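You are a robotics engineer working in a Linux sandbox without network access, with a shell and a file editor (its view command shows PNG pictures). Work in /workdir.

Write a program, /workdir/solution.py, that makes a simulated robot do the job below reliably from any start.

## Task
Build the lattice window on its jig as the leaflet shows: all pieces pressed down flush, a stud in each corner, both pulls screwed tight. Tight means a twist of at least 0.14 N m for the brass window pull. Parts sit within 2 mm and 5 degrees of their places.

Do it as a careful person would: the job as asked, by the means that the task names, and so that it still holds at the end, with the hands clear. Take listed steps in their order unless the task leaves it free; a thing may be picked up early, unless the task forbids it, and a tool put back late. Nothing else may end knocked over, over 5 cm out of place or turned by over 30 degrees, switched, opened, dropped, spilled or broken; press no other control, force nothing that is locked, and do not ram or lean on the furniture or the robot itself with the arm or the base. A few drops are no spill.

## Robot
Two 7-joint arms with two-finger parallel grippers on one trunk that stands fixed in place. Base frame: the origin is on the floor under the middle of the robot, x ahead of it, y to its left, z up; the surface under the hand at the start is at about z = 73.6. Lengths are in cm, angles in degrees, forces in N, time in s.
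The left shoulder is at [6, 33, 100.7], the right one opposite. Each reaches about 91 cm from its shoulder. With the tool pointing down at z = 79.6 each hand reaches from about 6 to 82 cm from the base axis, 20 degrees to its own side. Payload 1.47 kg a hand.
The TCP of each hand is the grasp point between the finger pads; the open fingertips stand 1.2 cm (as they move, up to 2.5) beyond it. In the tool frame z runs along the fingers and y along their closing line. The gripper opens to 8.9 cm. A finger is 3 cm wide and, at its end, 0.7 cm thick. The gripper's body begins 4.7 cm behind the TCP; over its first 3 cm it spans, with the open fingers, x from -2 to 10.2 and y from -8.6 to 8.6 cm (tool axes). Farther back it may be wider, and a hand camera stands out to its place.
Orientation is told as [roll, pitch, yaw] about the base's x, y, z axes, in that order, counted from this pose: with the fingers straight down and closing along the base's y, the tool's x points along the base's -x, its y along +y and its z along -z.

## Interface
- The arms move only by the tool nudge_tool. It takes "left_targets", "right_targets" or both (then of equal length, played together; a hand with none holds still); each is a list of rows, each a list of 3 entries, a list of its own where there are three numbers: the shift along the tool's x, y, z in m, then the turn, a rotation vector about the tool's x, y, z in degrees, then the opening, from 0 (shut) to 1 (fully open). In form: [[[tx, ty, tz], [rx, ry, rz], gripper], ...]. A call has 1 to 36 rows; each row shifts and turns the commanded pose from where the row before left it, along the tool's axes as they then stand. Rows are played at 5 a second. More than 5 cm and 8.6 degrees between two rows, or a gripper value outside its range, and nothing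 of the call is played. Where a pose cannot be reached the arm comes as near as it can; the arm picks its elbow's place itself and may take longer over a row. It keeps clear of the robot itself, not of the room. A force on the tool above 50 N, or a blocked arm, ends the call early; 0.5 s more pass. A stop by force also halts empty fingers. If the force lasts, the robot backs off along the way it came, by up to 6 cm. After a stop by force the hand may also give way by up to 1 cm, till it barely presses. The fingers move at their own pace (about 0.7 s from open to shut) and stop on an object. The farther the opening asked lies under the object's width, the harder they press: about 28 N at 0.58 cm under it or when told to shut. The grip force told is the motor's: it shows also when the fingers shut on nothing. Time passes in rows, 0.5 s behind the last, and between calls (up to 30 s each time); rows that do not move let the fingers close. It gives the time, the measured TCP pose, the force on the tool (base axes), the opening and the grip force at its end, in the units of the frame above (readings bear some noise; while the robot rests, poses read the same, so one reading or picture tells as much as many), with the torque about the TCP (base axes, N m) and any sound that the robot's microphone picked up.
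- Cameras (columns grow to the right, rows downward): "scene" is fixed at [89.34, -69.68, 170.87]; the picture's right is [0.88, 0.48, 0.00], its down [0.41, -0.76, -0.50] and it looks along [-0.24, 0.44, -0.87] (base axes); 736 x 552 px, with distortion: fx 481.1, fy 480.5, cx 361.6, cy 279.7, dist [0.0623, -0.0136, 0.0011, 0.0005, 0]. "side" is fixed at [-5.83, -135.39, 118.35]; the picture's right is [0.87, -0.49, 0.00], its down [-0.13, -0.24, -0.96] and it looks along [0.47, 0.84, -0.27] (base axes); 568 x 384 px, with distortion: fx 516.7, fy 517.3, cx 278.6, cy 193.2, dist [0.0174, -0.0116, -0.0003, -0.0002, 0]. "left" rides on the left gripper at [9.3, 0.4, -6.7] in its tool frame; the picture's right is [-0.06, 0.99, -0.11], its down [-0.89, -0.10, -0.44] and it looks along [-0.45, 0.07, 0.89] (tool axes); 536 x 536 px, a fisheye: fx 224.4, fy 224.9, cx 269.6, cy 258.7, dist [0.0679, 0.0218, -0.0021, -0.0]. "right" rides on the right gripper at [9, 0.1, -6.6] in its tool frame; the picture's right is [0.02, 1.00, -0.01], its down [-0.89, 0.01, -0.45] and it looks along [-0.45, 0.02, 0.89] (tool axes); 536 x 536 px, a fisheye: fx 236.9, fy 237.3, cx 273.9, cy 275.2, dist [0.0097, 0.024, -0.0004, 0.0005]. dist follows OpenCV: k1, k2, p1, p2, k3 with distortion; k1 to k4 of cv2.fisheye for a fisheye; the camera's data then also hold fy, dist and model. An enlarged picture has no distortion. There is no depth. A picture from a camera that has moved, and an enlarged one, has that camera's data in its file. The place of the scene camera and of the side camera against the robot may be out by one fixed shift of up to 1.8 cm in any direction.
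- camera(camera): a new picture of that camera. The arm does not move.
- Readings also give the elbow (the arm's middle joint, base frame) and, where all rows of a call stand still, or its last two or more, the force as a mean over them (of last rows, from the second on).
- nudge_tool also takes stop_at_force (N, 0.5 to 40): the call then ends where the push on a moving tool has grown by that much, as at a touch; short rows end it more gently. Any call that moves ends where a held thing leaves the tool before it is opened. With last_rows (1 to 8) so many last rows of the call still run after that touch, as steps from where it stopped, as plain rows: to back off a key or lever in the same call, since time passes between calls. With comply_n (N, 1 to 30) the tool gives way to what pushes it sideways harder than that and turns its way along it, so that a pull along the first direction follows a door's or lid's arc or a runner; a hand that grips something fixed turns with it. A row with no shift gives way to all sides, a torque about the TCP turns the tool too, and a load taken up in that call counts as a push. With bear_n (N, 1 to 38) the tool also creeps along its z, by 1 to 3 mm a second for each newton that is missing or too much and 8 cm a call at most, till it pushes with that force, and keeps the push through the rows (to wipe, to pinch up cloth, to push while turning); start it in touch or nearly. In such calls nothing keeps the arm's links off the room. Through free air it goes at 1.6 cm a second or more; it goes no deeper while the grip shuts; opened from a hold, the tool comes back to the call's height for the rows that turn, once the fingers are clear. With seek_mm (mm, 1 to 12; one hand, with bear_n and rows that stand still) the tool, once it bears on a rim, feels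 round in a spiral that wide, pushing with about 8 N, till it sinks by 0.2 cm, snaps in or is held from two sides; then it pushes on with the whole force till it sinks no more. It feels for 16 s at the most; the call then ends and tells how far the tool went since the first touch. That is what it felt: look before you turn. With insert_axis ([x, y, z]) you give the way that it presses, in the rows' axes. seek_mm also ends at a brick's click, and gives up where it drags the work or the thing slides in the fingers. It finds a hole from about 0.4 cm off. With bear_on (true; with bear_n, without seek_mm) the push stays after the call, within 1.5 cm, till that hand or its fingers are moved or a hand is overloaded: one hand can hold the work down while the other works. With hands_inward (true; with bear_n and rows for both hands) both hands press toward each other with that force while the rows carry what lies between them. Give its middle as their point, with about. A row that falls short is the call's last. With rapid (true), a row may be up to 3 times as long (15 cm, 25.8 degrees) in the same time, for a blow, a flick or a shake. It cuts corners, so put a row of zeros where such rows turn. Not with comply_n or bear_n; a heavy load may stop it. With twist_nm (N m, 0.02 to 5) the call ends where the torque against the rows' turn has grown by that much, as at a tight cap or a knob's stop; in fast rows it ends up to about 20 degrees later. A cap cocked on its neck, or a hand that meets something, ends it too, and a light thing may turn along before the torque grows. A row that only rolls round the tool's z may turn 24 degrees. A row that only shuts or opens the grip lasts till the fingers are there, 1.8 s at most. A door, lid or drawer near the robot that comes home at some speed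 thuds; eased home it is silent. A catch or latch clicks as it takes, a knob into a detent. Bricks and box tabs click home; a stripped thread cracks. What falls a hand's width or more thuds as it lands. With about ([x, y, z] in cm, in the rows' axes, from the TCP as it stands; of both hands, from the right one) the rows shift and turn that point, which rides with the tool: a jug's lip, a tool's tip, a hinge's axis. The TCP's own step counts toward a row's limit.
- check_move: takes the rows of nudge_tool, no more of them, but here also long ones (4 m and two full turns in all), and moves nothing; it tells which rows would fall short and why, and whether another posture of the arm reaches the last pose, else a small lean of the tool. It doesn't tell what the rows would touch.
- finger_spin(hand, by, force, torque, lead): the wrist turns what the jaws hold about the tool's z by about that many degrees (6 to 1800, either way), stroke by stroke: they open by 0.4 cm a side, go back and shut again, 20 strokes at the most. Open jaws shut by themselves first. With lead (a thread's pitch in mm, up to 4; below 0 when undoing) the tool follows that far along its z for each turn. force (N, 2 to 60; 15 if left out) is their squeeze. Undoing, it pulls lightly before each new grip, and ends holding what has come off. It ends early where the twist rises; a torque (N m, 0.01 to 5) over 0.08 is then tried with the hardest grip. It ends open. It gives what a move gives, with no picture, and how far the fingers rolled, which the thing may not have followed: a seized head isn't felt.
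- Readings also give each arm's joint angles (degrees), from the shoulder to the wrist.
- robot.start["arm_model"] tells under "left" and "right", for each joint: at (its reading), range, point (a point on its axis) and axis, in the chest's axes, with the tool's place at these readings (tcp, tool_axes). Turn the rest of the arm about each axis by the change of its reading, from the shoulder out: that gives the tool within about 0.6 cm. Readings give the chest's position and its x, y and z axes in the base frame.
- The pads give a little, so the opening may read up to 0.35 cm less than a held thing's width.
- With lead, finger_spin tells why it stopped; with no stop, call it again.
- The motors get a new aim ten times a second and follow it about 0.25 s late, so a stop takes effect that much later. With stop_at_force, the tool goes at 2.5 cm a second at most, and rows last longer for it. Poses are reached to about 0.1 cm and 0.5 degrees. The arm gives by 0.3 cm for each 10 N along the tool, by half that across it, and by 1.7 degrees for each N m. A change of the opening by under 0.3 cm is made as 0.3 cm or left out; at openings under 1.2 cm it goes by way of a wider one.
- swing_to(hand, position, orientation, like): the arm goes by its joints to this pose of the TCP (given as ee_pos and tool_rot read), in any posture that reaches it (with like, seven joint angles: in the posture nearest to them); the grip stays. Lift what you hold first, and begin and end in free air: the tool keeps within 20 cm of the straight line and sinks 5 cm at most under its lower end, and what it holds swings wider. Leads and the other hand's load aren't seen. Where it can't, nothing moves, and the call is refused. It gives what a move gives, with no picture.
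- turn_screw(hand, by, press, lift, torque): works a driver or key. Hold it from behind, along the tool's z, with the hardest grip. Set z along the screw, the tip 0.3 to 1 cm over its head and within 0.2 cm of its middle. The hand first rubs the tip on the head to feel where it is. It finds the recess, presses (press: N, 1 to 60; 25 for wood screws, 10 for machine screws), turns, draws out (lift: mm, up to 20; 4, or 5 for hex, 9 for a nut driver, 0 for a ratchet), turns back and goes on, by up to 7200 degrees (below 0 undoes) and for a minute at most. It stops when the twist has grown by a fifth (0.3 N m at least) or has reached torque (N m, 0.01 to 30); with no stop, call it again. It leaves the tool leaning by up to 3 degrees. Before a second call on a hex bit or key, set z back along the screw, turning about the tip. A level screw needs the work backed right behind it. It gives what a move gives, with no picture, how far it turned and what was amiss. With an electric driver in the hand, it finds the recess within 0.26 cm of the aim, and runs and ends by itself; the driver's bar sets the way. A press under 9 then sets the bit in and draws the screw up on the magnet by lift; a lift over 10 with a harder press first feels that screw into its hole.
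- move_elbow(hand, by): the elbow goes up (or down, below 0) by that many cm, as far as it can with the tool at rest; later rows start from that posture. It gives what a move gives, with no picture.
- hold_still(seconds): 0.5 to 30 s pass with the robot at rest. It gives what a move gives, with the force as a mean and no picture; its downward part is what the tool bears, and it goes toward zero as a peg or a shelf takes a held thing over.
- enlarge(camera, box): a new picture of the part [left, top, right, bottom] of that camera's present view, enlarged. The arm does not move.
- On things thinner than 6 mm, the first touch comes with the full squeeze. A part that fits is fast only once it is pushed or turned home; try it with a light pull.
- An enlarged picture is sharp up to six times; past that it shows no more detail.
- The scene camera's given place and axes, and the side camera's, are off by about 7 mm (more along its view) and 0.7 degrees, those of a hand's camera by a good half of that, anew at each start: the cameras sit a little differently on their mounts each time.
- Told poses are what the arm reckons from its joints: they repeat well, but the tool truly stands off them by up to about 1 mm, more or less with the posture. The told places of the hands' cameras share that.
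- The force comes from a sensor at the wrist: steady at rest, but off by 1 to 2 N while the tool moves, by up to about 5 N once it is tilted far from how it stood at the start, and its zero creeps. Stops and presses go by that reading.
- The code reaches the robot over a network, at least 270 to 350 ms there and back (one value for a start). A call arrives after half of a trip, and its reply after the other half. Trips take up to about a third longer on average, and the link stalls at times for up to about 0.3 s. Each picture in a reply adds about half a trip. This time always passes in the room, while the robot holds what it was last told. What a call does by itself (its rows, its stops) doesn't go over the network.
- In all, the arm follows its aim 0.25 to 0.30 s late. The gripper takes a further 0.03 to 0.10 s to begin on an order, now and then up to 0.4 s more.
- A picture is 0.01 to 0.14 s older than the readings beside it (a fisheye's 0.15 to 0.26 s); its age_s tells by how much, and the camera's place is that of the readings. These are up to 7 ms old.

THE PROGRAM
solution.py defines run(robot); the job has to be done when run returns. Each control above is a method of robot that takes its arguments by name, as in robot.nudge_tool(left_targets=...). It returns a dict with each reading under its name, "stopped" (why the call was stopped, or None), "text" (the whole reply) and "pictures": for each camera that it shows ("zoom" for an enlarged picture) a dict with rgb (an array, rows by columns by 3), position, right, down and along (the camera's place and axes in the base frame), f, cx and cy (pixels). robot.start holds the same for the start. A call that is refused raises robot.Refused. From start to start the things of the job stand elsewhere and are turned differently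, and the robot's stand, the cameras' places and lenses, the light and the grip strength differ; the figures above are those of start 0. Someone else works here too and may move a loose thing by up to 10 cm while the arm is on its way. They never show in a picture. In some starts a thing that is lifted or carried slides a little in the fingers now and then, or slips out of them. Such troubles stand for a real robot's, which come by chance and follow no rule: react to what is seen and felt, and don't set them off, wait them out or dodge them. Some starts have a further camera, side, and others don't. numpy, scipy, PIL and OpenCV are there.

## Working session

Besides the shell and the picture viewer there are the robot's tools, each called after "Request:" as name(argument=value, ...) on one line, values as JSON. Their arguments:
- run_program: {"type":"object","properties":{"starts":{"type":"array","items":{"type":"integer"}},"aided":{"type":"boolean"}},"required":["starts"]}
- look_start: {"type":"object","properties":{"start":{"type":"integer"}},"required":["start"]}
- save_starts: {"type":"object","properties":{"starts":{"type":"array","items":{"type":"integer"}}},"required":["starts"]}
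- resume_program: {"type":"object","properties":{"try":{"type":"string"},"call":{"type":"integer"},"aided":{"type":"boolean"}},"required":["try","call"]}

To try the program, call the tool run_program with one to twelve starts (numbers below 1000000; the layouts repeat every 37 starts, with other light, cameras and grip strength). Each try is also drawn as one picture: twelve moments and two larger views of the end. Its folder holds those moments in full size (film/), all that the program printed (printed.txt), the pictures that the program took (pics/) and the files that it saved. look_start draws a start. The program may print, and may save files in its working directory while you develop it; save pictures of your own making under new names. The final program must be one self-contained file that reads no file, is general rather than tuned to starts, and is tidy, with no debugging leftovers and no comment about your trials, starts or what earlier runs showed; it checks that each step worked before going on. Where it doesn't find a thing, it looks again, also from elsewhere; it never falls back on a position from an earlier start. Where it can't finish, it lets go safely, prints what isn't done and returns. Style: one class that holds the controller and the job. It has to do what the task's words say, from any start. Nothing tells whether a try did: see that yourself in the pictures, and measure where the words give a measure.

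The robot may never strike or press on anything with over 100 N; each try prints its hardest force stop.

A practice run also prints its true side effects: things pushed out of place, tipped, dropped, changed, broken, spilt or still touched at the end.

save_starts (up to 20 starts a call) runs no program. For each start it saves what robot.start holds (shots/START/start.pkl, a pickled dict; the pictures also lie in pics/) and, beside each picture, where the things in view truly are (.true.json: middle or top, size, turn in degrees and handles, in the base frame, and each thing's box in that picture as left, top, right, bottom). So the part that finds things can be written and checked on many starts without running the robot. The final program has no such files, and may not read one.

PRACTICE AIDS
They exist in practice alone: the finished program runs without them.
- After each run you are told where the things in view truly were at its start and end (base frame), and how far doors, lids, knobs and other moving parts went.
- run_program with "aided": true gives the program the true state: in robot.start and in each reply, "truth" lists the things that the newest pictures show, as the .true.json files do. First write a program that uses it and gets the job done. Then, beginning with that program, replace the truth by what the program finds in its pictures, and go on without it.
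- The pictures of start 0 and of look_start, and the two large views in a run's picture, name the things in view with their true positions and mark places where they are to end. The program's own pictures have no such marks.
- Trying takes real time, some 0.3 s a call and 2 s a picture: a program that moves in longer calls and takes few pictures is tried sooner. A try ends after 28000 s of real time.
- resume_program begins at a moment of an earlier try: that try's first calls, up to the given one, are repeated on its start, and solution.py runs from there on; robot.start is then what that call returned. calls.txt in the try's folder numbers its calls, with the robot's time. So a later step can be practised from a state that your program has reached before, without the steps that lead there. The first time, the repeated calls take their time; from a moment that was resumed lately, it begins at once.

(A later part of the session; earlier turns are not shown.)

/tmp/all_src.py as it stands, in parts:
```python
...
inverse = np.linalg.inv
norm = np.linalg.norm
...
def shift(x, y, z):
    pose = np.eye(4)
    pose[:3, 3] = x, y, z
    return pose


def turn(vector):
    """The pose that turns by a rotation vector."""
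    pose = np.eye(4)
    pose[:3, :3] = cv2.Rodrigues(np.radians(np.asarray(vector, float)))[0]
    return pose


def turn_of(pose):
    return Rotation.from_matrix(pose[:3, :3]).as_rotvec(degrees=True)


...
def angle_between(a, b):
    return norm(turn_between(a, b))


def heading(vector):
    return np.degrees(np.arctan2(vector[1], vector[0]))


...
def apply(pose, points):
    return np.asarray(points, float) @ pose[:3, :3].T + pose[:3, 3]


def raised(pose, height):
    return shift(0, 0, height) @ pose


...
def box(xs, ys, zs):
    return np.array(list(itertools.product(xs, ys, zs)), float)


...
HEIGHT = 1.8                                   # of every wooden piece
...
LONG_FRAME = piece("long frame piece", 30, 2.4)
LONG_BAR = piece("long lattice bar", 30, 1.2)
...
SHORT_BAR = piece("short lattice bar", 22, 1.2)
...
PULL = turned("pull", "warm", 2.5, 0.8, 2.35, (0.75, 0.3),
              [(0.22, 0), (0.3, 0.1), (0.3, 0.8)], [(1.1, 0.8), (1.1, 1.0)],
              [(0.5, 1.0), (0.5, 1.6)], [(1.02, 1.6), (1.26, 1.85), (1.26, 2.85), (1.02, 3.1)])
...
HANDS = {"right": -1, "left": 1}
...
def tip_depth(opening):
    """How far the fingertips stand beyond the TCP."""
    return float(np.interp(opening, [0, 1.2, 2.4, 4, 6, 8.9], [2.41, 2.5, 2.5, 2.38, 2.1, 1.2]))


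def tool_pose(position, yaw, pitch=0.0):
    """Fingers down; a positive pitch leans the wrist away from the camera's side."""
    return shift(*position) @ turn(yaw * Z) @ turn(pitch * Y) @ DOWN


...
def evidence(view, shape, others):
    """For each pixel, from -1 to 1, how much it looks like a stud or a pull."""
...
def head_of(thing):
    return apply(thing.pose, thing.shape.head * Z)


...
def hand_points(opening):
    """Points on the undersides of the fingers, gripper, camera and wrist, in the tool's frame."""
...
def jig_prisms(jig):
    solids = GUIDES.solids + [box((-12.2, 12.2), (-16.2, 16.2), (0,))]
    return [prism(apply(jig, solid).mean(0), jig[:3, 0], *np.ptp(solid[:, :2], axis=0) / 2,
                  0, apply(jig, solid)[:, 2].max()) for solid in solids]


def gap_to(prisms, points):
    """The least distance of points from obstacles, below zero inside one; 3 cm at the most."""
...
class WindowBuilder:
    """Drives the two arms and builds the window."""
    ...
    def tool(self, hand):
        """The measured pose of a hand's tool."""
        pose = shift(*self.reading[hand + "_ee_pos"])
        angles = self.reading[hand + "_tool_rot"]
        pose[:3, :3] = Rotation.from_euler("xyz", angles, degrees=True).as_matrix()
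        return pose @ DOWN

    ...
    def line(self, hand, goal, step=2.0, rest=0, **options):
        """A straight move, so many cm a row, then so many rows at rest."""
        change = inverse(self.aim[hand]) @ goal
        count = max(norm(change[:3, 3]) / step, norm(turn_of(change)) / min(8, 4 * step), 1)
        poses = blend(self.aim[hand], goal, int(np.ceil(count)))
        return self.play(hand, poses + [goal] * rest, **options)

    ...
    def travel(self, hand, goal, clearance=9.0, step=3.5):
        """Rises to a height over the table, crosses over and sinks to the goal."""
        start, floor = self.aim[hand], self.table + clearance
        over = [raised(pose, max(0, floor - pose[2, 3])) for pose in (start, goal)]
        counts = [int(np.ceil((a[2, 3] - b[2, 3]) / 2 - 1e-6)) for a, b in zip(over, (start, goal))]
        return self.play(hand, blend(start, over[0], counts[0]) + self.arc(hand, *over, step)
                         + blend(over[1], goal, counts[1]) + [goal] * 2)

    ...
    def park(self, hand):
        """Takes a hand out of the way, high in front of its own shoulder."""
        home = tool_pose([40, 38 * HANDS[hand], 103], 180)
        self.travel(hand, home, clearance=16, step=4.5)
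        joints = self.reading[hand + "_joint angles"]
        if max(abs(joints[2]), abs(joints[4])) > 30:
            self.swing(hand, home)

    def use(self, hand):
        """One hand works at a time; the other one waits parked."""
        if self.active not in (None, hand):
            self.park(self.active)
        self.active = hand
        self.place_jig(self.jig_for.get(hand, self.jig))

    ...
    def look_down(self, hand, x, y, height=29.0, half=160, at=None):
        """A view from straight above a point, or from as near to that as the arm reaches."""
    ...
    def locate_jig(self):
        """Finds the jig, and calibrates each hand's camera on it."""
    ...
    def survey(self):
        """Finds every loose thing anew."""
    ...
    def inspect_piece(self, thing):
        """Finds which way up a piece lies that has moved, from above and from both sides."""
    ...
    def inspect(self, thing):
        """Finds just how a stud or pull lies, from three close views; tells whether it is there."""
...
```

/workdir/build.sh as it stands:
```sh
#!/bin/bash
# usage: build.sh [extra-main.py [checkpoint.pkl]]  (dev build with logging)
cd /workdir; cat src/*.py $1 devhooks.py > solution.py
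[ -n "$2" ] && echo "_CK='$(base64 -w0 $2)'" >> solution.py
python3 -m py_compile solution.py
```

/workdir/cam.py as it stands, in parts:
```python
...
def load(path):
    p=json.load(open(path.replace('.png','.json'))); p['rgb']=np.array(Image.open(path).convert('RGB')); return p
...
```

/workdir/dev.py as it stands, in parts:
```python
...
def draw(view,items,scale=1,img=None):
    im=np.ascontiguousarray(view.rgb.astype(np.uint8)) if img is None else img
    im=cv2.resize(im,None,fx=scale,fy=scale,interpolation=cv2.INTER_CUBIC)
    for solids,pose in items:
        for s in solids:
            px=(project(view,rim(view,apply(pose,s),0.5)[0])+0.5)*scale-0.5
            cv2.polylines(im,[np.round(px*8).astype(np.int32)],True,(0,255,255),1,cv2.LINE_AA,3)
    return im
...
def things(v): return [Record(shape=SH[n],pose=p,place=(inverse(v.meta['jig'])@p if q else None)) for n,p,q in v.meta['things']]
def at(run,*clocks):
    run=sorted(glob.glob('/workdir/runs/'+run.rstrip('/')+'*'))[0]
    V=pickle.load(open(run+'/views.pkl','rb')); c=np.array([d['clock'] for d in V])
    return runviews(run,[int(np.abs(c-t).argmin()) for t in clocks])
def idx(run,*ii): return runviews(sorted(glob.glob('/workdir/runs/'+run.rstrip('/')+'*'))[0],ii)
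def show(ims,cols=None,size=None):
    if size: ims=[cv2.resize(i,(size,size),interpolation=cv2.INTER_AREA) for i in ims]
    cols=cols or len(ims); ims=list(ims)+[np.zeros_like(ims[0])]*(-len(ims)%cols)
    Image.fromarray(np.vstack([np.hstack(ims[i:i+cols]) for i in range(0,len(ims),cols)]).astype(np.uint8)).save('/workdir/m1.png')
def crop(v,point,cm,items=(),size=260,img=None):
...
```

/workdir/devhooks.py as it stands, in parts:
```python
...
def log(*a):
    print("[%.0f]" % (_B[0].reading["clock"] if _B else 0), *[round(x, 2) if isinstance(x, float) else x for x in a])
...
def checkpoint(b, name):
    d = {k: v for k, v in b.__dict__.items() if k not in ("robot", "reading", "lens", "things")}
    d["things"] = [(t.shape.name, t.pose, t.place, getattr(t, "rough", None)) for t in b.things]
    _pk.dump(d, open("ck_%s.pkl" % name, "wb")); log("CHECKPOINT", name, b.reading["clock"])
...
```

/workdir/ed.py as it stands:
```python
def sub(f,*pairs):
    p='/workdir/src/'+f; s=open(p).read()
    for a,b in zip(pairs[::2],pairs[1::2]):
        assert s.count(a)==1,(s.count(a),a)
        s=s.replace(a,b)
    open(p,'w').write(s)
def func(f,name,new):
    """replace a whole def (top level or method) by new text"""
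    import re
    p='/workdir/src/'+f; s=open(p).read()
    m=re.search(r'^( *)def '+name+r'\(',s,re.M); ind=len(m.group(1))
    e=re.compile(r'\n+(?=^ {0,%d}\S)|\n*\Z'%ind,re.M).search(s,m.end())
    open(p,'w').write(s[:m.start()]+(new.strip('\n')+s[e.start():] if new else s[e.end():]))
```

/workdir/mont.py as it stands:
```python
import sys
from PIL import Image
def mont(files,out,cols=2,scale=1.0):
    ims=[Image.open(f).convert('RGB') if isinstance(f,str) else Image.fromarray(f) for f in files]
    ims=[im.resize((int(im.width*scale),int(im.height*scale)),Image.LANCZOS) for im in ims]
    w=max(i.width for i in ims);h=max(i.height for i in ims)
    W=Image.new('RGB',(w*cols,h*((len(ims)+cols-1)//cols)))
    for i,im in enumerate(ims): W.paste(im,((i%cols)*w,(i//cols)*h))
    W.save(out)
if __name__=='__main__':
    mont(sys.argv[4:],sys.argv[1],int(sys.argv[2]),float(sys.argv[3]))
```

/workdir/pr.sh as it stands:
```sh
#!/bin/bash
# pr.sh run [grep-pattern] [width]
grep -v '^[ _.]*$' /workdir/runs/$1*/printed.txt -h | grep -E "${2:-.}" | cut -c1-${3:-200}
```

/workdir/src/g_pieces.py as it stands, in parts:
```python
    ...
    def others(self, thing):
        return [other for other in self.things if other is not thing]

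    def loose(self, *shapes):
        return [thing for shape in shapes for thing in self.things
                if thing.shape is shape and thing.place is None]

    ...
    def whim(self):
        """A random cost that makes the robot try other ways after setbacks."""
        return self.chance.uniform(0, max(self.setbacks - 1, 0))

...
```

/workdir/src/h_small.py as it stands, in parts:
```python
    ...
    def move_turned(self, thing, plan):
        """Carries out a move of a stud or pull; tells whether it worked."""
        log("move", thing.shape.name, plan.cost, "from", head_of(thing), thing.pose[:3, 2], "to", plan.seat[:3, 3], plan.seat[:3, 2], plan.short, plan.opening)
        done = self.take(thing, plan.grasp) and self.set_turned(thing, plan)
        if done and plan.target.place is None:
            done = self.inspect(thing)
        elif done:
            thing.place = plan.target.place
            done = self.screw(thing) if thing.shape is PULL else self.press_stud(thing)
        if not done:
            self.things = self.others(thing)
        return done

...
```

View /workdir/m1.png

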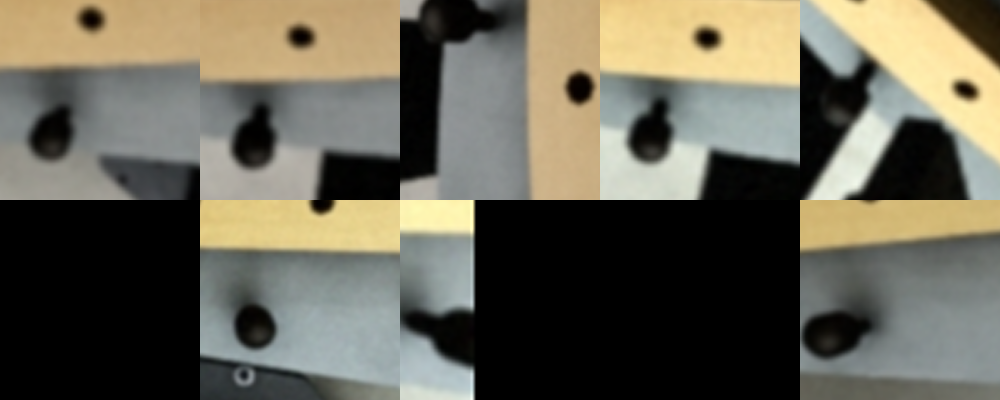

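```bash
cd /workdir && ./pr.sh 022_start4 . 150 | awk '{t=substr($1,2)+0} t>1780' | head -40; cat > t7.py <<'E'
from dev import *
vs=at('022_start4',1356,1418,1481,1990)
ims=[];ev=[]
for v in vs:
    T=things(v); t=min([t for t in T if t.shape is PULL and t.place is None],key=lambda t:norm(head_of(t)-v.tool[:3,3]))
    e=evidence(v,PULL,[o for o in T if o is not t])
    ims.append(crop(v,head_of(t),4,[(PULL.solids,t.pose)],280)); ev.append(crop(v,head_of(t),4,[(PULL.solids,t.pose)],280,img=np.dstack([(e+1)*127]*3)))
show(ims+ev,4)
E
python3 t7.py
```

```text
[1791] inspect pull [52.98 -1.73  3.76] [0. 0. 1.] 0.8 views 243
[1791]   guess 0.6
[1791] survey missing [] views 233
[1791] move pull 0.93 from [ 75.03 -28.49  76.61] [0. 0. 1.] to [ 69.72 -24.02  76.46] [0. 0. 1.] 0 4.2
[1791] take pull right (90, 0, 0, 0.75, 0.5) 3.7
[1816]   closed  2.69 [ 0.02 -0.01  0.06]
[1821]   in hand [ 0.04  0.02 -0.03] [-0.17 -1.45 -0.  ] 0.47
[1821]   hole [-0.01 -0.06  0.  ] 1.0 view 248
[1830]   lowered [0.04 0.05 0.49] of 0.8 [-0.1, 0.1, 0.1]
[1833] screw right 0.0 180
[1971]   screwed 1075.2 0.3
[1978]   press right [  0.  -13.8   4.1] pitch 0.0 proud 0.03 [0.0, 0.3, 0.0] None
[1979] move pull 0.36 from [52.98 -1.73 77.81] [0. 0. 1.] to [70.98  3.51 76.37] [0. 0. 1.] 0 4.2
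[1979] take pull left (150, 5, 0, 0.75, 0.5) 4.2
[1990]   seen [-0.11 -0.11  0.  ] [0. 0. 0.] 0.7 True
[1996]   seen [-0.14 -0.05  0.  ] [0. 0. 0.] 0.73 True
[2001]   closed  2.6 [-0.07 -0.03 -0.04]
[2007]   in hand [0.32 0.01 0.02] [-0.08  1.47  0.  ] 0.35
[2007]   hole [-0.23 -0.01  0.  ] 0.95 view 251
[2018]   lowered [0.01 0.03 0.24] of 0.8 [-1.6, 0.5, -0.2]
[2022] screw left 10.0 90
[2151]   screwed 900.0 0.0
[2155] SETBACK 1 
[2203] inspect pull [70.87  3.45  4.59] [0. 0. 1.] 0.8 views 262
[2203]   guess 0.46
[2203] survey missing [] views 252
[2203] move pull 0.35 from [70.87  3.45 78.85] [0. 0. 1.] to [70.98  3.51 76.37] [0. 0. 1.] 0 4.2
[2203] take pull left (150, 5, 0, 0.75, 0.5) 4.2
[2217]   seen [-0.12  0.08  0.  ] [0. 0. 0.] 0.59 True
[2223]   seen [-0.06  0.07  0.  ] [0. 0. 0.] 0.58 True
[2228]   closed  2.69 [-0.02  0.01 -0.08]
[2232]   in hand [0.18 0.01 0.06] [-0.07  3.17 -0.  ] 0.18
[2232]   hole [ 0.06 -0.22 -0.  ] 0.2 view 267
[2242]   lowered [-0.06 -0.02  1.39] of 0.8 [-2.2, 0.6, 0.3]
[2256]   SOUGHT [-0.06 -0.02  1.39] [-0.13  0.46  0.88] it sank and bears again, or is
[2273]   SOUGHT [-0.13  0.46  0.88] [-0.23  0.87  0.85] 
[2290]   SOUGHT [-0.23  0.87  0.85] [-0.14  0.52  0.84] 
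[2290] PUT BACK
[2298] SETBACK 2 
[2344] inspect pull [70.74  3.49  5.46] [0. 0. 1.] 0.78 views 278
```

View /workdir/m1.png

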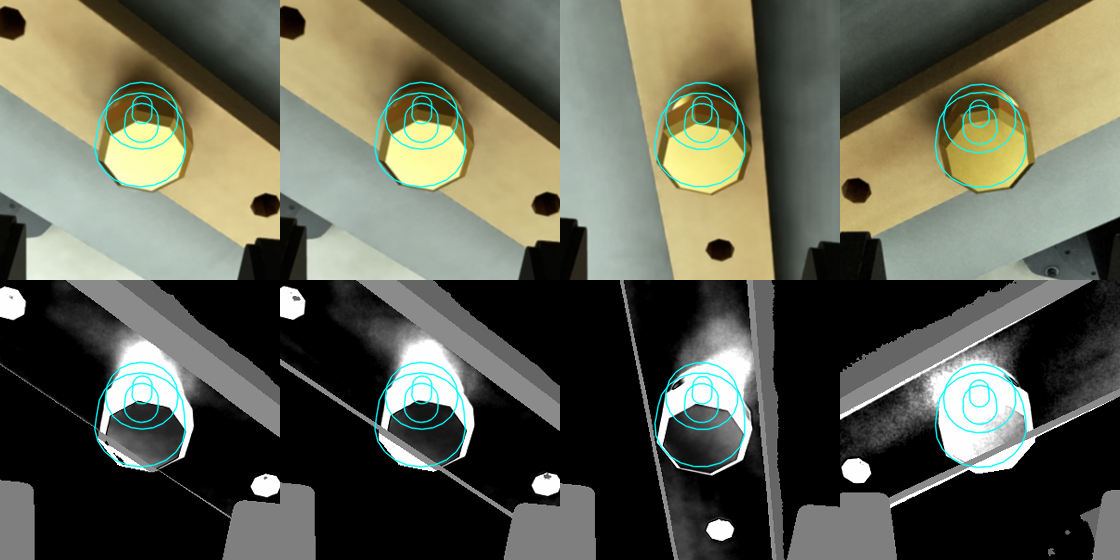

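```bash
cd /workdir && ./pr.sh 022_start4 . 150 | awk '{t=substr($1,2)+0} t>2340 || t==0' | head -40; ls runs/022_start4; grep -n "" runs/022_start4/calls.txt | awk -F'[ :]+' '{print}' | grep -E " 21(4[5-9]|5[0-5])\." | cut -c1-200
```

```text
[2344] inspect pull [70.74  3.49  5.46] [0. 0. 1.] 0.78 views 278
[2344]   guess 0.48
[2344] survey missing [] views 268
[2344] move pull 0.72 from [70.74  3.49 79.72] [0. 0. 1.] to [70.98  3.51 76.37] [0. 0. 1.] 0 4.2
[2344] take pull left (150, 5, 0, 0.75, 0.5) 4.2
[2358]   seen [-0.19  0.05  0.  ] [0. 0. 0.] 0.58 True
[2362]   seen [-0.08  0.05  0.  ] [0. 0. 0.] 0.55 True
[2367]   closed  2.48 [ 0.05 -0.01  0.06]
[2370]   in hand [0.08 0.02 0.13] [-0.14  3.3   0.  ] 0.74
[2370]   hole [-0.01  0.02  0.  ] 0.2 view 283
[2376]   lowered [ 0.04 -0.01  0.98] of 0.8 [-2.2, 0.2, -1.1]
[2380]   SOUGHT [ 0.04 -0.01  0.98] [-0.02 -0.04  0.14] it sank and bears again, or is
[2383] screw left 10.0 90
[2421]   screwed 152.52 0.28
[2428]   press left [ 0.  13.8  4.1] pitch 10.0 proud -0.01 [-2.2, 1.1, 0.0] None
The window is built.
calls.txt
film
film.png
pics
printed.txt
solution.py
views.pkl
994:994 2146.4 s nudge_tool
995:995 2149.9 s nudge_tool
996:996 2151.4 s nudge_tool
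997:997 2153.0 s nudge_tool
998:998 2154.7 s nudge_tool
```

```bash
cd /workdir && cat > t7.py <<'E'
from dev import *
vs=idx('022_start4',251,262,267,278,280,283)
ims=[crop(v,np.array([70.9,3.5,79]),8,[],330) for v in vs]
show(ims,3)
E
python3 t7.py; sed -n 975,998p runs/022_start4/calls.txt | tr '\n' ';'
```

```text
975 2089.6 s nudge_tool;976 2091.0 s nudge_tool;977 2097.1 s nudge_tool;978 2098.6 s nudge_tool;979 2102.1 s nudge_tool;980 2103.7 s nudge_tool;981 2108.7 s nudge_tool;982 2110.2 s nudge_tool;983 2113.8 s nudge_tool;984 2115.3 s nudge_tool;985 2119.9 s nudge_tool;986 2121.5 s nudge_tool;987 2125.0 s nudge_tool;988 2126.5 s nudge_tool;989 2131.2 s nudge_tool;990 2132.8 s nudge_tool;991 2136.2 s nudge_tool;992 2137.8 s nudge_tool;993 2144.9 s nudge_tool;994 2146.4 s nudge_tool;995 2149.9 s nudge_tool;996 2151.4 s nudge_tool;997 2153.0 s nudge_tool;998 2154.7 s nudge_tool;
```

View /workdir/m1.png

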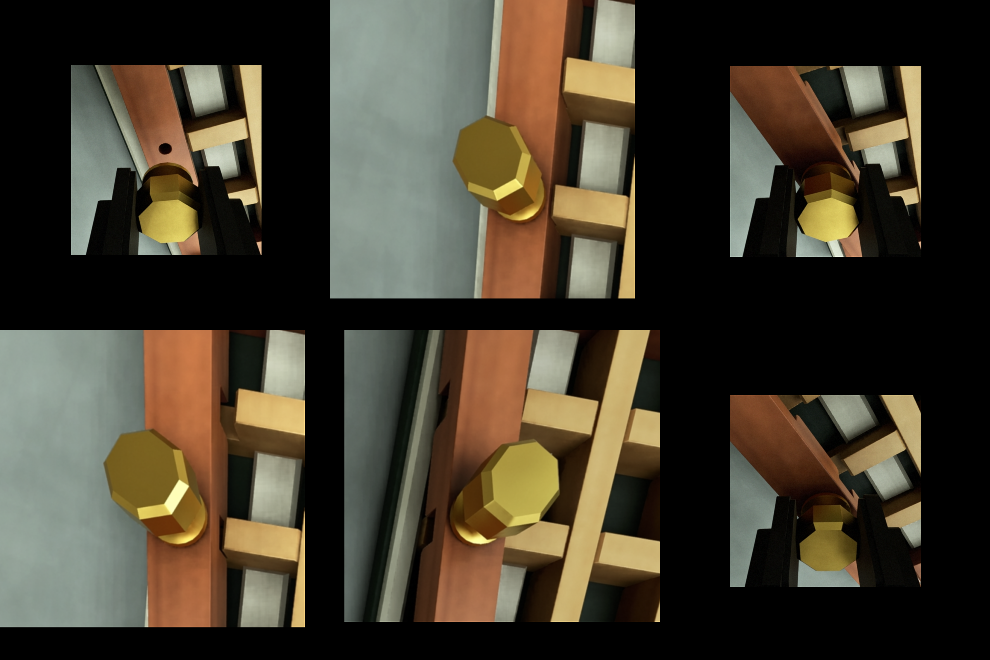

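```bash
cd /workdir && ./pr.sh 022_start6 . 150 | awk '{t=substr($1,2)+0} t>160 && t<420' | head -40; echo; ./pr.sh 022_start5 . 130 | grep -B3 SETBACK | head -40; echo;  ./pr.sh 022_start4 . 150 | awk '{t=substr($1,2)+0} t>200 && t<560' | grep -E "plan|SETB|inspect|wood|seen" | head -20
```

```text
[166] inspect stud [55.62 21.88  1.04] [-0.73 -0.5   0.47] 0.76 views 29
[166]   guess 0.54
[177] inspect stud [44.55 -4.12  1.96] [0. 0. 1.] 0.74 views 32
[177]   guess 0.54
[177] survey missing [] views 7
[177] move pull 5.07 from [60.23 10.58 77.69] [0. 0. 1.] to [40.4  -0.97 75.59] [0. 0. 1.] 0 4.2
[177] take pull left (165, 0, 0, 0.75, 0.5) 4.2
[183]   seen [-0.15 -0.19  0.  ] [0. 0. 0.] 0.99 True
[187] SETBACK 1 
[238] inspect pull [60.23 10.59  3.63] [0. 0. 1.] 0.91 views 46
[238]   guess 0.68
[249] inspect stud [35.3  18.65  2.07] [0. 0. 1.] 0.91 views 49
[249]   guess 0.4
[249] survey missing [] views 36
[249] move pull 5.07 from [60.23 10.59 77.69] [0. 0. 1.] to [40.37 -1.03 75.67] [0. 0. 1.] 0 4.2
[249] take pull left (165, 0, 0, 0.75, 0.5) 4.2
[255]   seen [-0.35  0.    0.  ] [0. 0. 0.] 0.96 True
[259] SETBACK 2 
[311] inspect pull [60.24 10.57  3.68] [0. 0. 1.] 0.9 views 63
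[311]   guess 0.61
[323] inspect stud [35.3  18.64  2.05] [0. 0. 1.] 0.94 views 66
[323]   guess 0.4
[323] survey missing [] views 53
[323] move pull 5.43 from [60.24 10.57 77.69] [0. 0. 1.] to [40.28 -1.06 75.5 ] [0. 0. 1.] 0 4.2
[323] take pull left (135, 0, 0, 0.75, 0.5) 4.2
[329]   seen [-0.28  0.2   0.  ] [0. 0. 0.] 0.88 True
[332] SETBACK 3 
[386] inspect pull [60.22 10.57  3.64] [0. 0. 1.] 0.91 views 80
[386]   guess 0.69
[386] survey missing [] views 70
[386] move pull 5.46 from [60.22 10.57 77.69] [0. 0. 1.] to [40.27  3.96 75.74] [0. 0. 1.] 0 4.2
[386] take pull left (150, 0, 0, 0.75, 0.5) 4.2
[402]   closed  2.52 [ 0.01 -0.02 -0.04]
[407]   in hand [-0.08 -0.    0.06] [-0.05  2.1  -0.  ] 0.71
[407]   hole [ 0.03  0.07 -0.  ] 1.0 view 85
[416]   lowered [ 0.01 -0.01 -0.04] of 0.8 [0.1, 0.4, 0.3]

[564] plan short frame piece 0.28 [  0.  -13.8   0. ] 0
[564] take short frame piece right (-2.3, 0, 0, 1.05, 0.5) 4.0
[574]   seen [0. 0. 0.] [-0. -0.  0.] 0.0 0
[574] SETBACK 1 
--
[816] take short lattice bar right (-2.3, 0, 0, 1.05, 0.5) 2.8
[833]   closed  1.2 [ 0.05 -0.05  0.01]
[838]   STOP stopped in row 14 (right hand): the held thing left the tool; the commanded pose is now th [ 58.99 -38.83   9.  ]
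[838] SETBACK 1 stopped in row 14 (right hand): the held thing left the tool; the commanded pose
--
[945]   jig seen [ 0.05 -0.01 -0.01] [ 0.01 -0.02  0.02] 0.64
[958]   SOUGHT [ 0.09 -0.05  0.51] [-0.03 -0.21  0.06]  the held thing left the tool;
[958]   lowered left 0.06 [-0.03 -0.21] [0.1, 0.1, 1.4] None
[961] SETBACK 1 
--
[1011] take short lattice bar right (-2.3, 0, 0, 1.05, 0.16) 2.8
[1027]   closed  1.24 [-0.01 -0.04  0.02]
[1030]   STOP stopped in row 1 (right hand): the held thing left the tool; the commanded pose is now the [ 59.18 -15.05   9.24]
[1030] SETBACK 2 stopped in row 1 (right hand): the held thing left the tool; the commanded pose 
[1061] survey missing [('short lattice bar', 1)] views 130
[1061] SETBACK 3 
--
[1381] move pull 0.01 from [39.55  0.53 77.67] [0. 0. 1.] to [ 55.6  -27.92  76.32] [0. 0. 1.] 0 4.2
[1381] take pull right (225, 0, 0, 0.75, 0.5) 4.2
[1390]   seen [0.49 0.31 0.  ] [0. 0. 0.] 0.69 False
[1390] SETBACK 1 
--
[1435] move pull 0.01 from [39.63  0.52 77.68] [0. 0. 1.] to [ 55.64 -27.96  76.33] [0. 0. 1.] 0 4.2
[1435] take pull right (225, 0, 0, 0.75, 0.5) 4.2
[1450]   seen [0.04 0.   0.  ] [0. 0. 0.] 0.45 False
[1450] SETBACK 2 
--
[1675] move pull 0.03 from [39.65 -4.6  77.67] [0. 0. 1.] to [ 55.64 -27.96  76.33] [0. 0. 1.] 0 4.2
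[1675] take pull right (225, 0, 0, 0.75, 0.5) 4.2
[1686]   seen [0.07 0.1  0.  ] [0. 0. 0.] 0.37 False
[1686] SETBACK 1 
--
[1734] move pull 0.03 from [39.67 -4.62 77.67] [0. 0. 1.] to [ 55.6  -27.92  76.32] [0. 0. 1.] 0 4.2
[1734] take pull right (225, 0, 0, 0.75, 0.5) 4.2
[1741]   seen [0.02 0.05 0.  ] [0. 0. 0.] 0.44 False

[221] inspect pull [52.99 -1.92  3.7 ] [0. 0. 1.] 0.86 views 38
[221] plan long frame piece 0.29 [-9.8  0.   0. ] 0
[237]   seen [ 0.01  0.   -0.01] [-0.   -0.02 -0.01] 0.85 0
[249]   jig seen [0.02 0.07 0.02] [ 0.05 -0.02 -0.12] 1.0
[275] plan long frame piece 3.07 [9.77 0.   0.27] 13
[285]   seen [ 0.2   0.   -0.03] [ 0.    0.01 -0.7 ] 0.99 0
[294]   seen [0. 0. 0.] [-0. -0. -0.] 0.0 0
[294] SETBACK 1 
[330]   wood long frame piece [76.48 11.4  74.27] 171.77 [0.66]
[342] inspect piece long frame piece [76.48 11.4  75.17] [0.83 0.36 0.7  0.49 0.84 0.36 0.47 0.57 0.7  0.42 0.62 0.48] -> 0 [-0.  0.  1.] view 56
[342] plan long frame piece inf
[342] SETBACK 2 
[394] inspect piece long frame piece [76.47 11.48 75.2 ] [0.83 0.38 0.7  0.38 0.83 0.35 0.47 0.57 0.72 0.36 0.62 0.44] -> 0 [0. 0. 1.] view 69
[406] inspect pull [52.96 -1.76  3.68] [0. 0. 1.] 0.81 views 72
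[406] plan long frame piece inf
[406] SETBACK 3 
[444]   wood long frame piece [76.5  11.4  74.25] 171.77 [0.63]
[463] inspect piece long frame piece [76.5  11.4  75.15] [0.83 0.35 0.7  0.38 0.84 0.37 0.47 0.57 0.71 0.42 0.63 0.49] -> 0 [-0.  0.  1.] view 85
[463] plan long frame piece inf
[463] SETBACK 4 
```

```bash
cd /workdir && awk '$2>176 && $2<190' runs/022_start6/calls.txt | tr '\n' ';'; echo;  awk '$2>248 && $2<262' runs/022_start6/calls.txt | tr '\n' ';'; echo; ./pr.sh 022_start4 . 150 | awk '{t=substr($1,2)+0} t>463 && t<640' | head; cat > t7.py <<'E'
from dev import *
vs=at('022_start4',285,294)+idx('022_start4',57,86)
ims=[]
for v in vs:
    T=things(v)
    ims.append(cv2.resize(draw(v,[(t.shape.solids,t.pose) for t in T if t.shape is LONG_FRAME]),(400,400)))
v=at('022_start6',183)[0]
ims.append(cv2.resize(draw(v,[(t.shape.solids,t.pose) for t in things(v) if t.shape is PULL]),(400,400)))
print(v.tool[:3,3],v.tool[:3,2],v.meta['table'])
show(ims,3)
E
python3 t7.py
```

```text
86 177.2 s nudge_tool;87 177.5 s enlarge;88 182.8 s nudge_tool;89 183.2 s enlarge;90 185.1 s nudge_tool;91 186.6 s nudge_tool;92 189.1 s nudge_tool;93 189.4 s enlarge;
125 249.4 s nudge_tool;126 249.7 s enlarge;127 255.4 s nudge_tool;128 255.8 s enlarge;129 257.7 s nudge_tool;130 259.2 s nudge_tool;131 261.7 s nudge_tool;
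[499]   wood short frame piece [63.71 21.21 74.2 ] 0.12 [0.69]
[516] inspect piece long frame piece [76.88 11.37 75.2 ] [0.85 0.36 0.68 0.37 0.85 0.43 0.48 0.58 0.67 0.4  0.63 0.46] -> 0 [-0.  0.  1.] view 98
[516] survey missing [] views 88
[516] plan long frame piece 12.99 [9.79 0.   0.15] 7
[516] take long frame piece right (11.0, 0, 28, 0.65, 0.06) 2.85
[540]   closed  2.39 [ 0.06 -0.    0.08]
[547]   in hand [0.26 0.   0.  ] [-0.    0.    0.07] 0.61
[547]   SLID [ 0.38  0.17 -1.37] [-0.44 -5.64 -0.82] 1.0
[547]   jig seen [ 0.04  0.14 -0.  ] [-0.   -0.01  0.03] 0.84
[556]   lowered left 0.24 [ 0.03 -0.01] [-2.9, -0.4, 4.1] None
[68.11  5.08 86.23] [-0.  0. -1.] 74.14
```

View /workdir/m1.png

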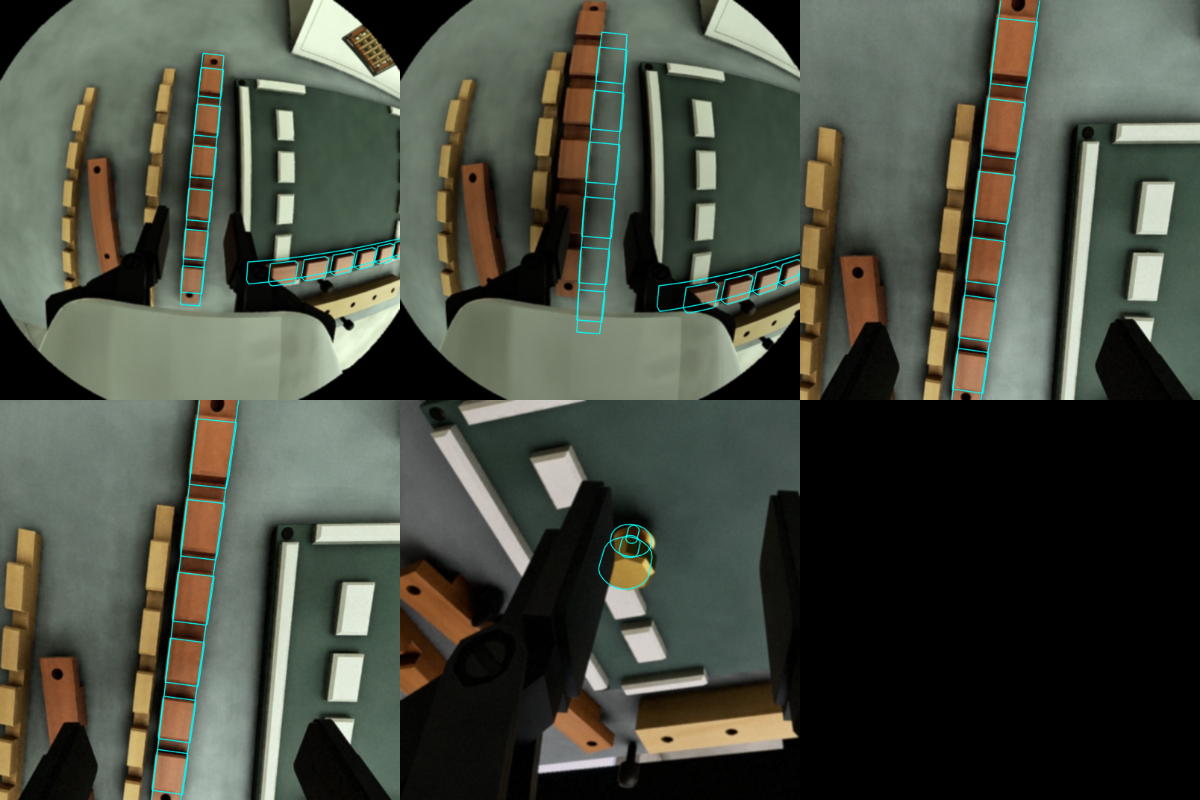

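```bash
cd /workdir && cat > e.py <<'E'
from ed import *
func('g_pieces.py','press','''
    def fingertips_on(self, frame, points, obstacles, room):
        """The easiest hand, and its pose in a level frame, to set shut fingertips on one of the points."""
        options = [(np.inf, None, None)]
        for hand, point, yaw, pitch in itertools.product(HANDS, points, range(0, 360, 30), (0, 10, 20, 30, 38)):
            pose = tool_pose(point, yaw, pitch) @ shift(1.4 if pitch else 0, 0, -tip_depth(0))
            strain = self.strain(hand, frame @ pose)
            if strain < np.inf and gap_to(obstacles, apply(frame @ pose, hand_points(0.0))) > room:
                swing = norm(turn_of(inverse(self.aim[hand]) @ frame @ pose))
                cost = 0.04 * pitch + 0.01 * swing + 0.3 * norm(point[:2]) + 2 * (hand != self.active)
                options.append((strain + cost, hand, pose))
        return min(options, key=operator.itemgetter(0))[1:]

    def press(self, thing, point):
        """Presses shut fingertips on a point of a built-in part; gives how proud of it they stop."""
        obstacles = np.array([part for part in self.obstacles(thing)
                              if part[7] > apply(thing.pose, point)[2] + 0.1] + jig_prisms(self.jig))
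        hand, pose = self.fingertips_on(thing.pose, [point], obstacles, 0.4)
        if hand is None:
            return np.nan
        self.use(hand)
        pose = thing.pose @ pose
        self.opening[hand] = 0.0
        self.travel(hand, raised(pose, 1.8))
        for force in (14, 38):
            self.line(hand, raised(pose, -1.7), 0.35, stop_at_force=force)
            proud = apply(self.tool(hand), hand_points(0.0))[:, 2].min() - apply(thing.pose, point)[2]
            log("  press", hand, apply(thing.place, point), "pitch", angle_between(pose[:3, 2], -Z), "proud", proud, self.reading[hand + "_contact_force"], self.reading.get("sound")) if abs(proud) > 0.07 or thing.shape.turned else None
            if proud < 0.08:
                break
        self.line(hand, raised(self.aim[hand], 2), 1.0)
        return proud

    def drag(self, thing):
        """Slides a thing that no hand can grasp into the open, under shut fingertips."""
        shape, obstacles = thing.shape, self.obstacles(thing)
        corners = apply(thing.pose, np.vstack(shape.solids))
        middle = head_of(thing) if shape.turned else apply(thing.pose, HEIGHT / 2 * Z)
        along = thing.pose[:3, 2 if shape.turned else 0]
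        frame = shift(*middle[:2], corners[:, 2].max()) @ turn(heading(along) * Z)

        def worth(move):
            gaps = [gap_to(obstacles, corners + share * move) for share in (0.25, 0.5, 0.75, 1)]
            remote = abs(middle[0] + move[0] - self.jig[0, 3] + 5)
            return min(gaps[-1], 1.5) + 5 * min(0, *gaps) - 0.1 * (norm(move) + remote + self.whim())

        move = max((distance * (frame @ turn(yaw * Z))[:3, 0]
                    for distance in (1, 1.7, 2.5, 4) for yaw in range(0, 360, 30)), key=worth)
        points = box((0,) if shape.turned else shape.teeth, (0, -0.4, 0.4), (0,))
        hand, pose = self.fingertips_on(frame, points, obstacles, 0.15)
        log("DRAG", shape.name, middle, move, hand)
        if hand is None:
            return
        self.use(hand)
        self.opening[hand] = 0.0
        self.travel(hand, raised(frame @ pose, 1.5))
        self.line(hand, raised(frame @ pose, -1.5), 0.2, stop_at_force=3)
        self.line(hand, shift(*move) @ self.aim[hand], 0.2, rest=1, stop_at_force=12)
        log("  dragged", self.reading[hand + "_contact_force"], (self.tool(hand) - frame @ pose)[:3, 3])
        self.line(hand, raised(self.aim[hand], 2), 0.4)
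''')
sub('h_small.py','''            thing.place = plan.target.place
            done''','''            thing.place, thing.pose = plan.target.place, self.jig @ plan.target.place
            done''')
E
python3 e.py
cat > x_drag.py <<'E'

def run(robot):
    b = WindowBuilder(robot)
    for hand in HANDS: b.park(hand)
    b.locate_jig()
    for x,y in ((36.5,-12),(48.5,-4),(36.5,4),(27,10),(60,10)):
        b.look_down("left",x,y,18.5,60); log(x,y,(b.tool("left")-b.aim["left"])[:3,3], b.reading["stopped"], "|", b.reading["text"][:330].replace("\n"," "))
    b.aim["left"]=b.tool("left")
    b.survey()
    for hand in HANDS: b.aim[hand]=b.tool(hand)
    checkpoint(b,"s13")
    for shape in (LONG_BAR, SHORT_BAR, SHORT_BAR, LONG_FRAME, PULL):
        ts=b.loose(shape)
        t=min(ts,key=lambda t:abs(t.pose[2,2])) if shape.turned else ts[int(b.chance.integers(len(ts)))]
        fake=None
        if not shape.turned:
            C=apply(t.pose,np.vstack(shape.solids))
            side=max((1,-1),key=lambda s:gap_to(b.obstacles(t),C+2*s*t.pose[:3,1]))
            fake=Record(shape=LONG_BAR,pose=t.pose@shift(0,-side*(shape.width/2+0.6),0),place=None); b.things.append(fake)
        before=t.pose.copy()
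        b.drag(t)
        if fake: b.things=b.others(fake); b.inspect_piece(t)
        else: b.inspect(t)
        log("MOVED",(t.pose-before)[:3,3],turn_of(t.pose@inverse(before)))
E
./build.sh x_drag.py
```

```text
(no output)
```

Request:
run_program(starts=[13], aided=true)

```text
start 13: the program ran to its end; ended at 325 s after 148 calls; force stops 0; side effects: none; picture: runs/023_start13/film.png
truly, at the start (base frame, cm): long frame piece middle [66.4, 35.4, 73.9], turned 2.0 degrees; long frame piece middle [60.8, 22.8, 73.9], turned 5.0 degrees; long lattice bar middle [73.5, -47.0, 73.9], turned -171.0 degrees; long lattice bar middle [72.7, -32.4, 73.9], turned 175.0 degrees; long lattice bar middle [61.9, 49.5, 73.9], turned 22.0 degrees; short frame piece middle [63.7, -56.4, 73.9], turned -23.0 degrees; short frame piece middle [58.9, 29.6, 73.9], turned -3.0 degrees; short lattice bar middle [67.4, -26.5, 73.9], turned 3.0 degrees; short lattice bar middle [66.3, -36.4, 73.9], turned -5.0 degrees; short lattice bar middle [78.2, -41.0, 73.9], turned -1.0 degrees; short lattice bar middle [66.4, 17.6, 73.9], turned 11.0 degrees; short lattice bar middle [67.9, -19.7, 73.9], turned -177.0 degrees; iron corner stud middle [46.6, -2.9, 74.5], turned -34.0 degrees; iron corner stud middle [55.0, 10.8, 74.5], turned 98.0 degrees; iron corner stud middle [48.4, 16.4, 74.5], turned 93.0 degrees; iron corner stud middle [50.2, -20.2, 74.5], turned -16.0 degrees
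truly, at the end (base frame, cm): long frame piece middle [66.4, 35.4, 73.9], turned 2.0 degrees; long frame piece middle [60.8, 22.8, 73.9], turned 5.0 degrees; long lattice bar middle [73.5, -47.0, 73.9], turned -171.0 degrees; long lattice bar middle [72.7, -32.4, 73.9], turned 175.0 degrees; long lattice bar middle [61.9, 49.5, 73.9], turned 22.0 degrees; short frame piece middle [63.7, -56.4, 73.9], turned -23.0 degrees; short frame piece middle [58.9, 29.6, 73.9], turned -3.0 degrees; short lattice bar middle [67.4, -26.5, 73.9], turned 3.0 degrees; short lattice bar middle [66.3, -36.4, 73.9], turned -5.0 degrees; short lattice bar middle [78.2, -41.0, 73.9], turned -1.0 degrees; short lattice bar middle [65.9, 17.8, 73.9], turned 11.0 degrees; short lattice bar middle [67.2, -19.9, 73.9], turned -177.0 degrees; iron corner stud middle [46.6, -2.9, 74.5], turned -34.0 degrees; iron corner stud middle [55.0, 10.8, 74.5], turned 98.0 degrees; iron corner stud middle [48.4, 16.4, 74.5], turned 93.0 degrees; iron corner stud middle [50.2, -20.2, 74.5], turned -16.0 degrees
] MOVED [ 0.01 -0.02 -0.07] [-0.19  1.43 -0.38]
                                                                                                                                                                                                                                                                                                                                                                                                                                                                                                                                                                                                                                                                                                                                                                                                                                                                                                                                                                                                                                                                                                                                                                                                                                                                                                         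                                                                                                                                                                                                                                                                                                                                                                                                                                                                                                                                                                                                                                                                                                                                                                                                                                                                                                                                                                                                                                                                                                                                                                                                                                         .
```

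```bash
cd /workdir && ./pr.sh 023 . 420 | grep -vE "guess|inspect (stud|pull) .*1\.\]|wood|touch|calib" | tail -32
```

```text
[16] jig [69.49 -0.55 74.23] 4.56 0.99
[71] 36.5 -12 [ 0.04 -0.01 -0.09] None | clock: 71.0 left_ee_pos: [31.24, -12.01, 81.66] left_tool_rot: [0.4, 25.1, -179.8] left_contact_force: [0.1, -0.5, 0.0] left_mean force: [0.06, -0.37, 0.02] left_wrist_torque: [0.07, 0.01, 0.03] left_width: 8.88 left_grasp_force: 0.1 left_joint angles: [68.8, 17.4, -2.3, 125.2, -42.2, 34.1, 101.5] left_elbow: [11.2, 20.2, 127.1]
[74] 48.5 -4 [ 0.04 -0.06 -0.08] None | clock: 74.2 left_ee_pos: [43.24, -4.06, 81.67] left_tool_rot: [0.4, 25.1, -179.8] left_contact_force: [-0.2, -0.2, 0.0] left_mean force: [-0.28, -0.18, -0.23] left_wrist_torque: [0.05, -0.03, 0.02] left_width: 8.88 left_grasp_force: 0.0 left_joint angles: [55.7, 16.7, -8.2, 128.3, -43.2, 23.6, 86.5] left_elbow: [14.21, 22.4, 127
[77] 36.5 4 [-0.01 -0.05 -0.12] None | clock: 77.3 left_ee_pos: [31.19, 3.95, 81.63] left_tool_rot: [0.4, 25.1, -179.8] left_contact_force: [-0.4, -0.2, 0.5] left_mean force: [-0.29, -0.15, 0.26] left_wrist_torque: [0.03, -0.02, 0.02] left_width: 8.88 left_grasp_force: 0.1 left_joint angles: [59.9, -4.4, -7.0, 154.0, -56.1, 24.5, 103.5] left_elbow: [8.0, 30.81, 130.3
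[80] 27 10 [ 0.03 -0.03 -0.17] None | clock: 80.3 left_ee_pos: [21.73, 9.97, 81.58] left_tool_rot: [0.4, 25.1, -179.8] left_contact_force: [-0.2, 0.0, 0.0] left_mean force: [-0.06, -0.25, -0.1] left_wrist_torque: [0.01, -0.03, 0.01] left_width: 8.88 left_grasp_force: 0.1 left_joint angles: [67.4, -25.3, -2.7, 172.4, -50.3, 31.4, 108.3] left_elbow: [3.21, 40.3, 129.4
[84] 60 10 [ 0.06 -0.09  0.01] None | clock: 84.2 left_ee_pos: [54.76, 9.91, 81.76] left_tool_rot: [0.4, 25.1, -179.9] left_contact_force: [-0.3, -0.2, -0.2] left_mean force: [-0.18, -0.39, -0.17] left_wrist_torque: [0.04, -0.06, 0.02] left_width: 8.88 left_grasp_force: 0.2 left_joint angles: [37.2, 17.4, -12.6, 130.7, -35.5, 11.5, 59.5] left_elbow: [17.6, 25.68, 12
[118] leaflet 0.4 88.56 5.24 -4.5
[147] inspect pull [53.25  5.08  1.25] [-0.99 -0.13 -0.04] 0.92 views 25
[194] survey missing [] views 12
[194] CHECKPOINT s13 194.2
[194] DRAG long lattice bar [ 73.62 -47.1   73.96] [ 0.28 -1.68  0.  ] right
[206]   dragged [0.0, 0.0, -0.1] [ 0.3  -1.74  0.05]
[216] inspect piece long lattice bar [ 73.62 -47.1   73.96] [0.97 0.46 0.7  0.4  0.97 0.49 0.49 0.26 0.72 0.25 0.42 0.51] -> 0 [-0. -0.  1.] view 40
[216] MOVED [-0.02 -0.01  0.05] [-0.12  0.07  0.04]
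[216] DRAG short lattice bar [66.48 17.53 74.03] [-2.36  0.82  0.  ] right
[230]   dragged [-0.4, 0.0, -0.1] [-2.28  0.86 -0.01]
[246] inspect piece short lattice bar [66.48 17.53 74.03] [0.86 0.29 0.62 0.44 0.84 0.28 0.27 0.4  0.63 0.39 0.46 0.57] -> 0 [-0.  0.  1.] view 43
[246] MOVED [-0.59  0.2  -0.05] [-0.05  0.   -0.16]
[246] DRAG short lattice bar [ 67.97 -19.78  74.06] [-3.34 -2.2   0.  ] left
[261]   dragged [0.2, 0.1, 0.4] [-3.45 -2.11 -0.07]
[276] inspect piece short lattice bar [ 67.97 -19.78  74.06] [0.84 0.43 0.58 0.28 0.84 0.35 0.27 0.32 0.58 0.25 0.25 0.58] -> 0 [0. 0. 1.] view 46
[276] MOVED [-0.65 -0.2  -0.09] [ 0.07 -0.    0.02]
[276] DRAG long frame piece [66.59 35.35 73.95] [-0.89  1.45  0.  ] left
[292]   dragged [0.2, 0.5, 0.1] [-0.91  1.58  0.01]
[302] inspect piece long frame piece [66.59 35.35 73.95] [0.83 0.38 0.58 0.4  0.83 0.56 0.59 0.41 0.58 0.5  0.58 0.41] -> 0 [-0.  0.  1.] view 49
[302] MOVED [-0.14 -0.05 -0.  ] [ 0.08 -0.01  0.09]
[302] DRAG pull [53.25  5.08 74.33] [0.38 0.92 0.  ] left
[313]   dragged [-0.8, 0.2, 3.1] [0.34 0.98 0.09]
[324] inspect pull [53.26  5.08  1.29] [-0.99 -0.13 -0.01] 0.91 views 52
[324] MOVED [ 0.01 -0.02 -0.07] [-0.19  1.43 -0.38]
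```

```bash
cd /workdir && ./pr.sh 022_start6 "inspect|STOP" 120 | head -7; python3 - <<'E'
from dev import *
V=pickle.load(open('runs/022_start6/views.pkl','rb'))
for i in list(range(17,42)): print(i,round(V[i]['clock']),V[i]['tool'][:3,3],V[i]['tool'][:3,2],V[i]['tool'][:3,1])
E
awk '$2>193 && $2<196' runs/023_start13/calls.txt
```

```text
[116] inspect pull [60.23 10.58  3.62] [0. 0. 1.] 0.91 views 17
[129] inspect pull [ 50.51 -27.34   1.45] [-0.38  0.93  0.04] 0.92 views 20
[140] inspect stud [35.82 -2.28  2.11] [0. 0. 1.] 0.94 views 23
[156] inspect stud [35.32 18.63  2.07] [0. 0. 1.] 0.94 views 26
[166] inspect stud [55.62 21.88  1.04] [-0.73 -0.5   0.47] 0.76 views 29
[177] inspect stud [44.55 -4.12  1.96] [0. 0. 1.] 0.74 views 32
[238] inspect pull [60.23 10.59  3.63] [0. 0. 1.] 0.91 views 46
17 110 [46.79  2.44 82.96] [ 0.42 -0.   -0.91] [ 0. -1.  0.]
18 113 [58.86 10.43 82.89] [ 0.42 -0.   -0.91] [-0. -1.  0.]
19 116 [46.88 18.52 82.93] [ 0.42 -0.   -0.91] [ 0. -1.  0.]
20 123 [ 37.32 -35.54  82.71] [ 0.42  0.   -0.91] [-0. -1. -0.]
21 126 [ 49.31 -27.55  82.71] [ 0.42 -0.   -0.91] [-0. -1. -0.]
22 129 [ 37.3  -19.55  82.69] [ 0.42 -0.   -0.91] [-0. -1. -0.]
23 134 [ 22.51 -10.14  82.66] [ 0.42 -0.   -0.91] [-0. -1. -0.]
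24 136 [34.53 -2.12 82.7 ] [ 0.42 -0.   -0.91] [-0. -1. -0.]
25 140 [22.52  5.86 82.63] [ 0.42  0.   -0.91] [-0. -1. -0.]
26 151 [22.03 10.52 82.92] [ 0.42 -0.   -0.91] [-0. -1.  0.]
27 154 [34.05 18.48 82.95] [ 0.42 -0.   -0.91] [-0. -1.  0.]
28 156 [30.08 21.16 83.24] [ 0.42 -0.   -0.91] [-0. -1. -0.]
29 160 [50.41  8.48 83.18] [ 0.42 -0.   -0.91] [-0. -1. -0.]
30 163 [62.43 16.46 83.19] [ 0.42 -0.   -0.91] [-0. -1.  0.]
31 166 [50.46 24.48 83.18] [ 0.42 -0.   -0.91] [-0. -1. -0.]
32 171 [ 39.33 -17.49  83.14] [ 0.42 -0.   -0.91] [-0. -1. -0.]
33 174 [51.39 -9.5  83.2 ] [ 0.42 -0.   -0.91] [-0. -1. -0.]
34 177 [39.38 -1.46 83.16] [ 0.42 -0.   -0.91] [-0. -1. -0.]
35 183 [68.11  5.08 86.23] [-0.  0. -1.] [-0.26 -0.96 -0.  ]
36 189 [63.17  2.91 93.67] [ 0.42 -0.   -0.91] [-0.01 -1.   -0.  ]
37 192 [42.23  6.08 93.61] [ 0.42 -0.   -0.91] [-0.01 -1.   -0.  ]
38 195 [42.27 30.03 93.56] [ 0.42 -0.   -0.91] [-0.01 -1.   -0.  ]
39 198 [63.3  21.95 93.59] [ 0.42 -0.   -0.91] [-0.01 -1.   -0.  ]
40 201 [61.35 41.92 93.59] [ 0.42 -0.   -0.91] [-0.01 -1.    0.  ]
41 208 [55.18 -8.51 93.29] [ 0.42 -0.   -0.91] [-0. -1.  0.]
94 194.2 s nudge_tool
95 194.6 s enlarge
```

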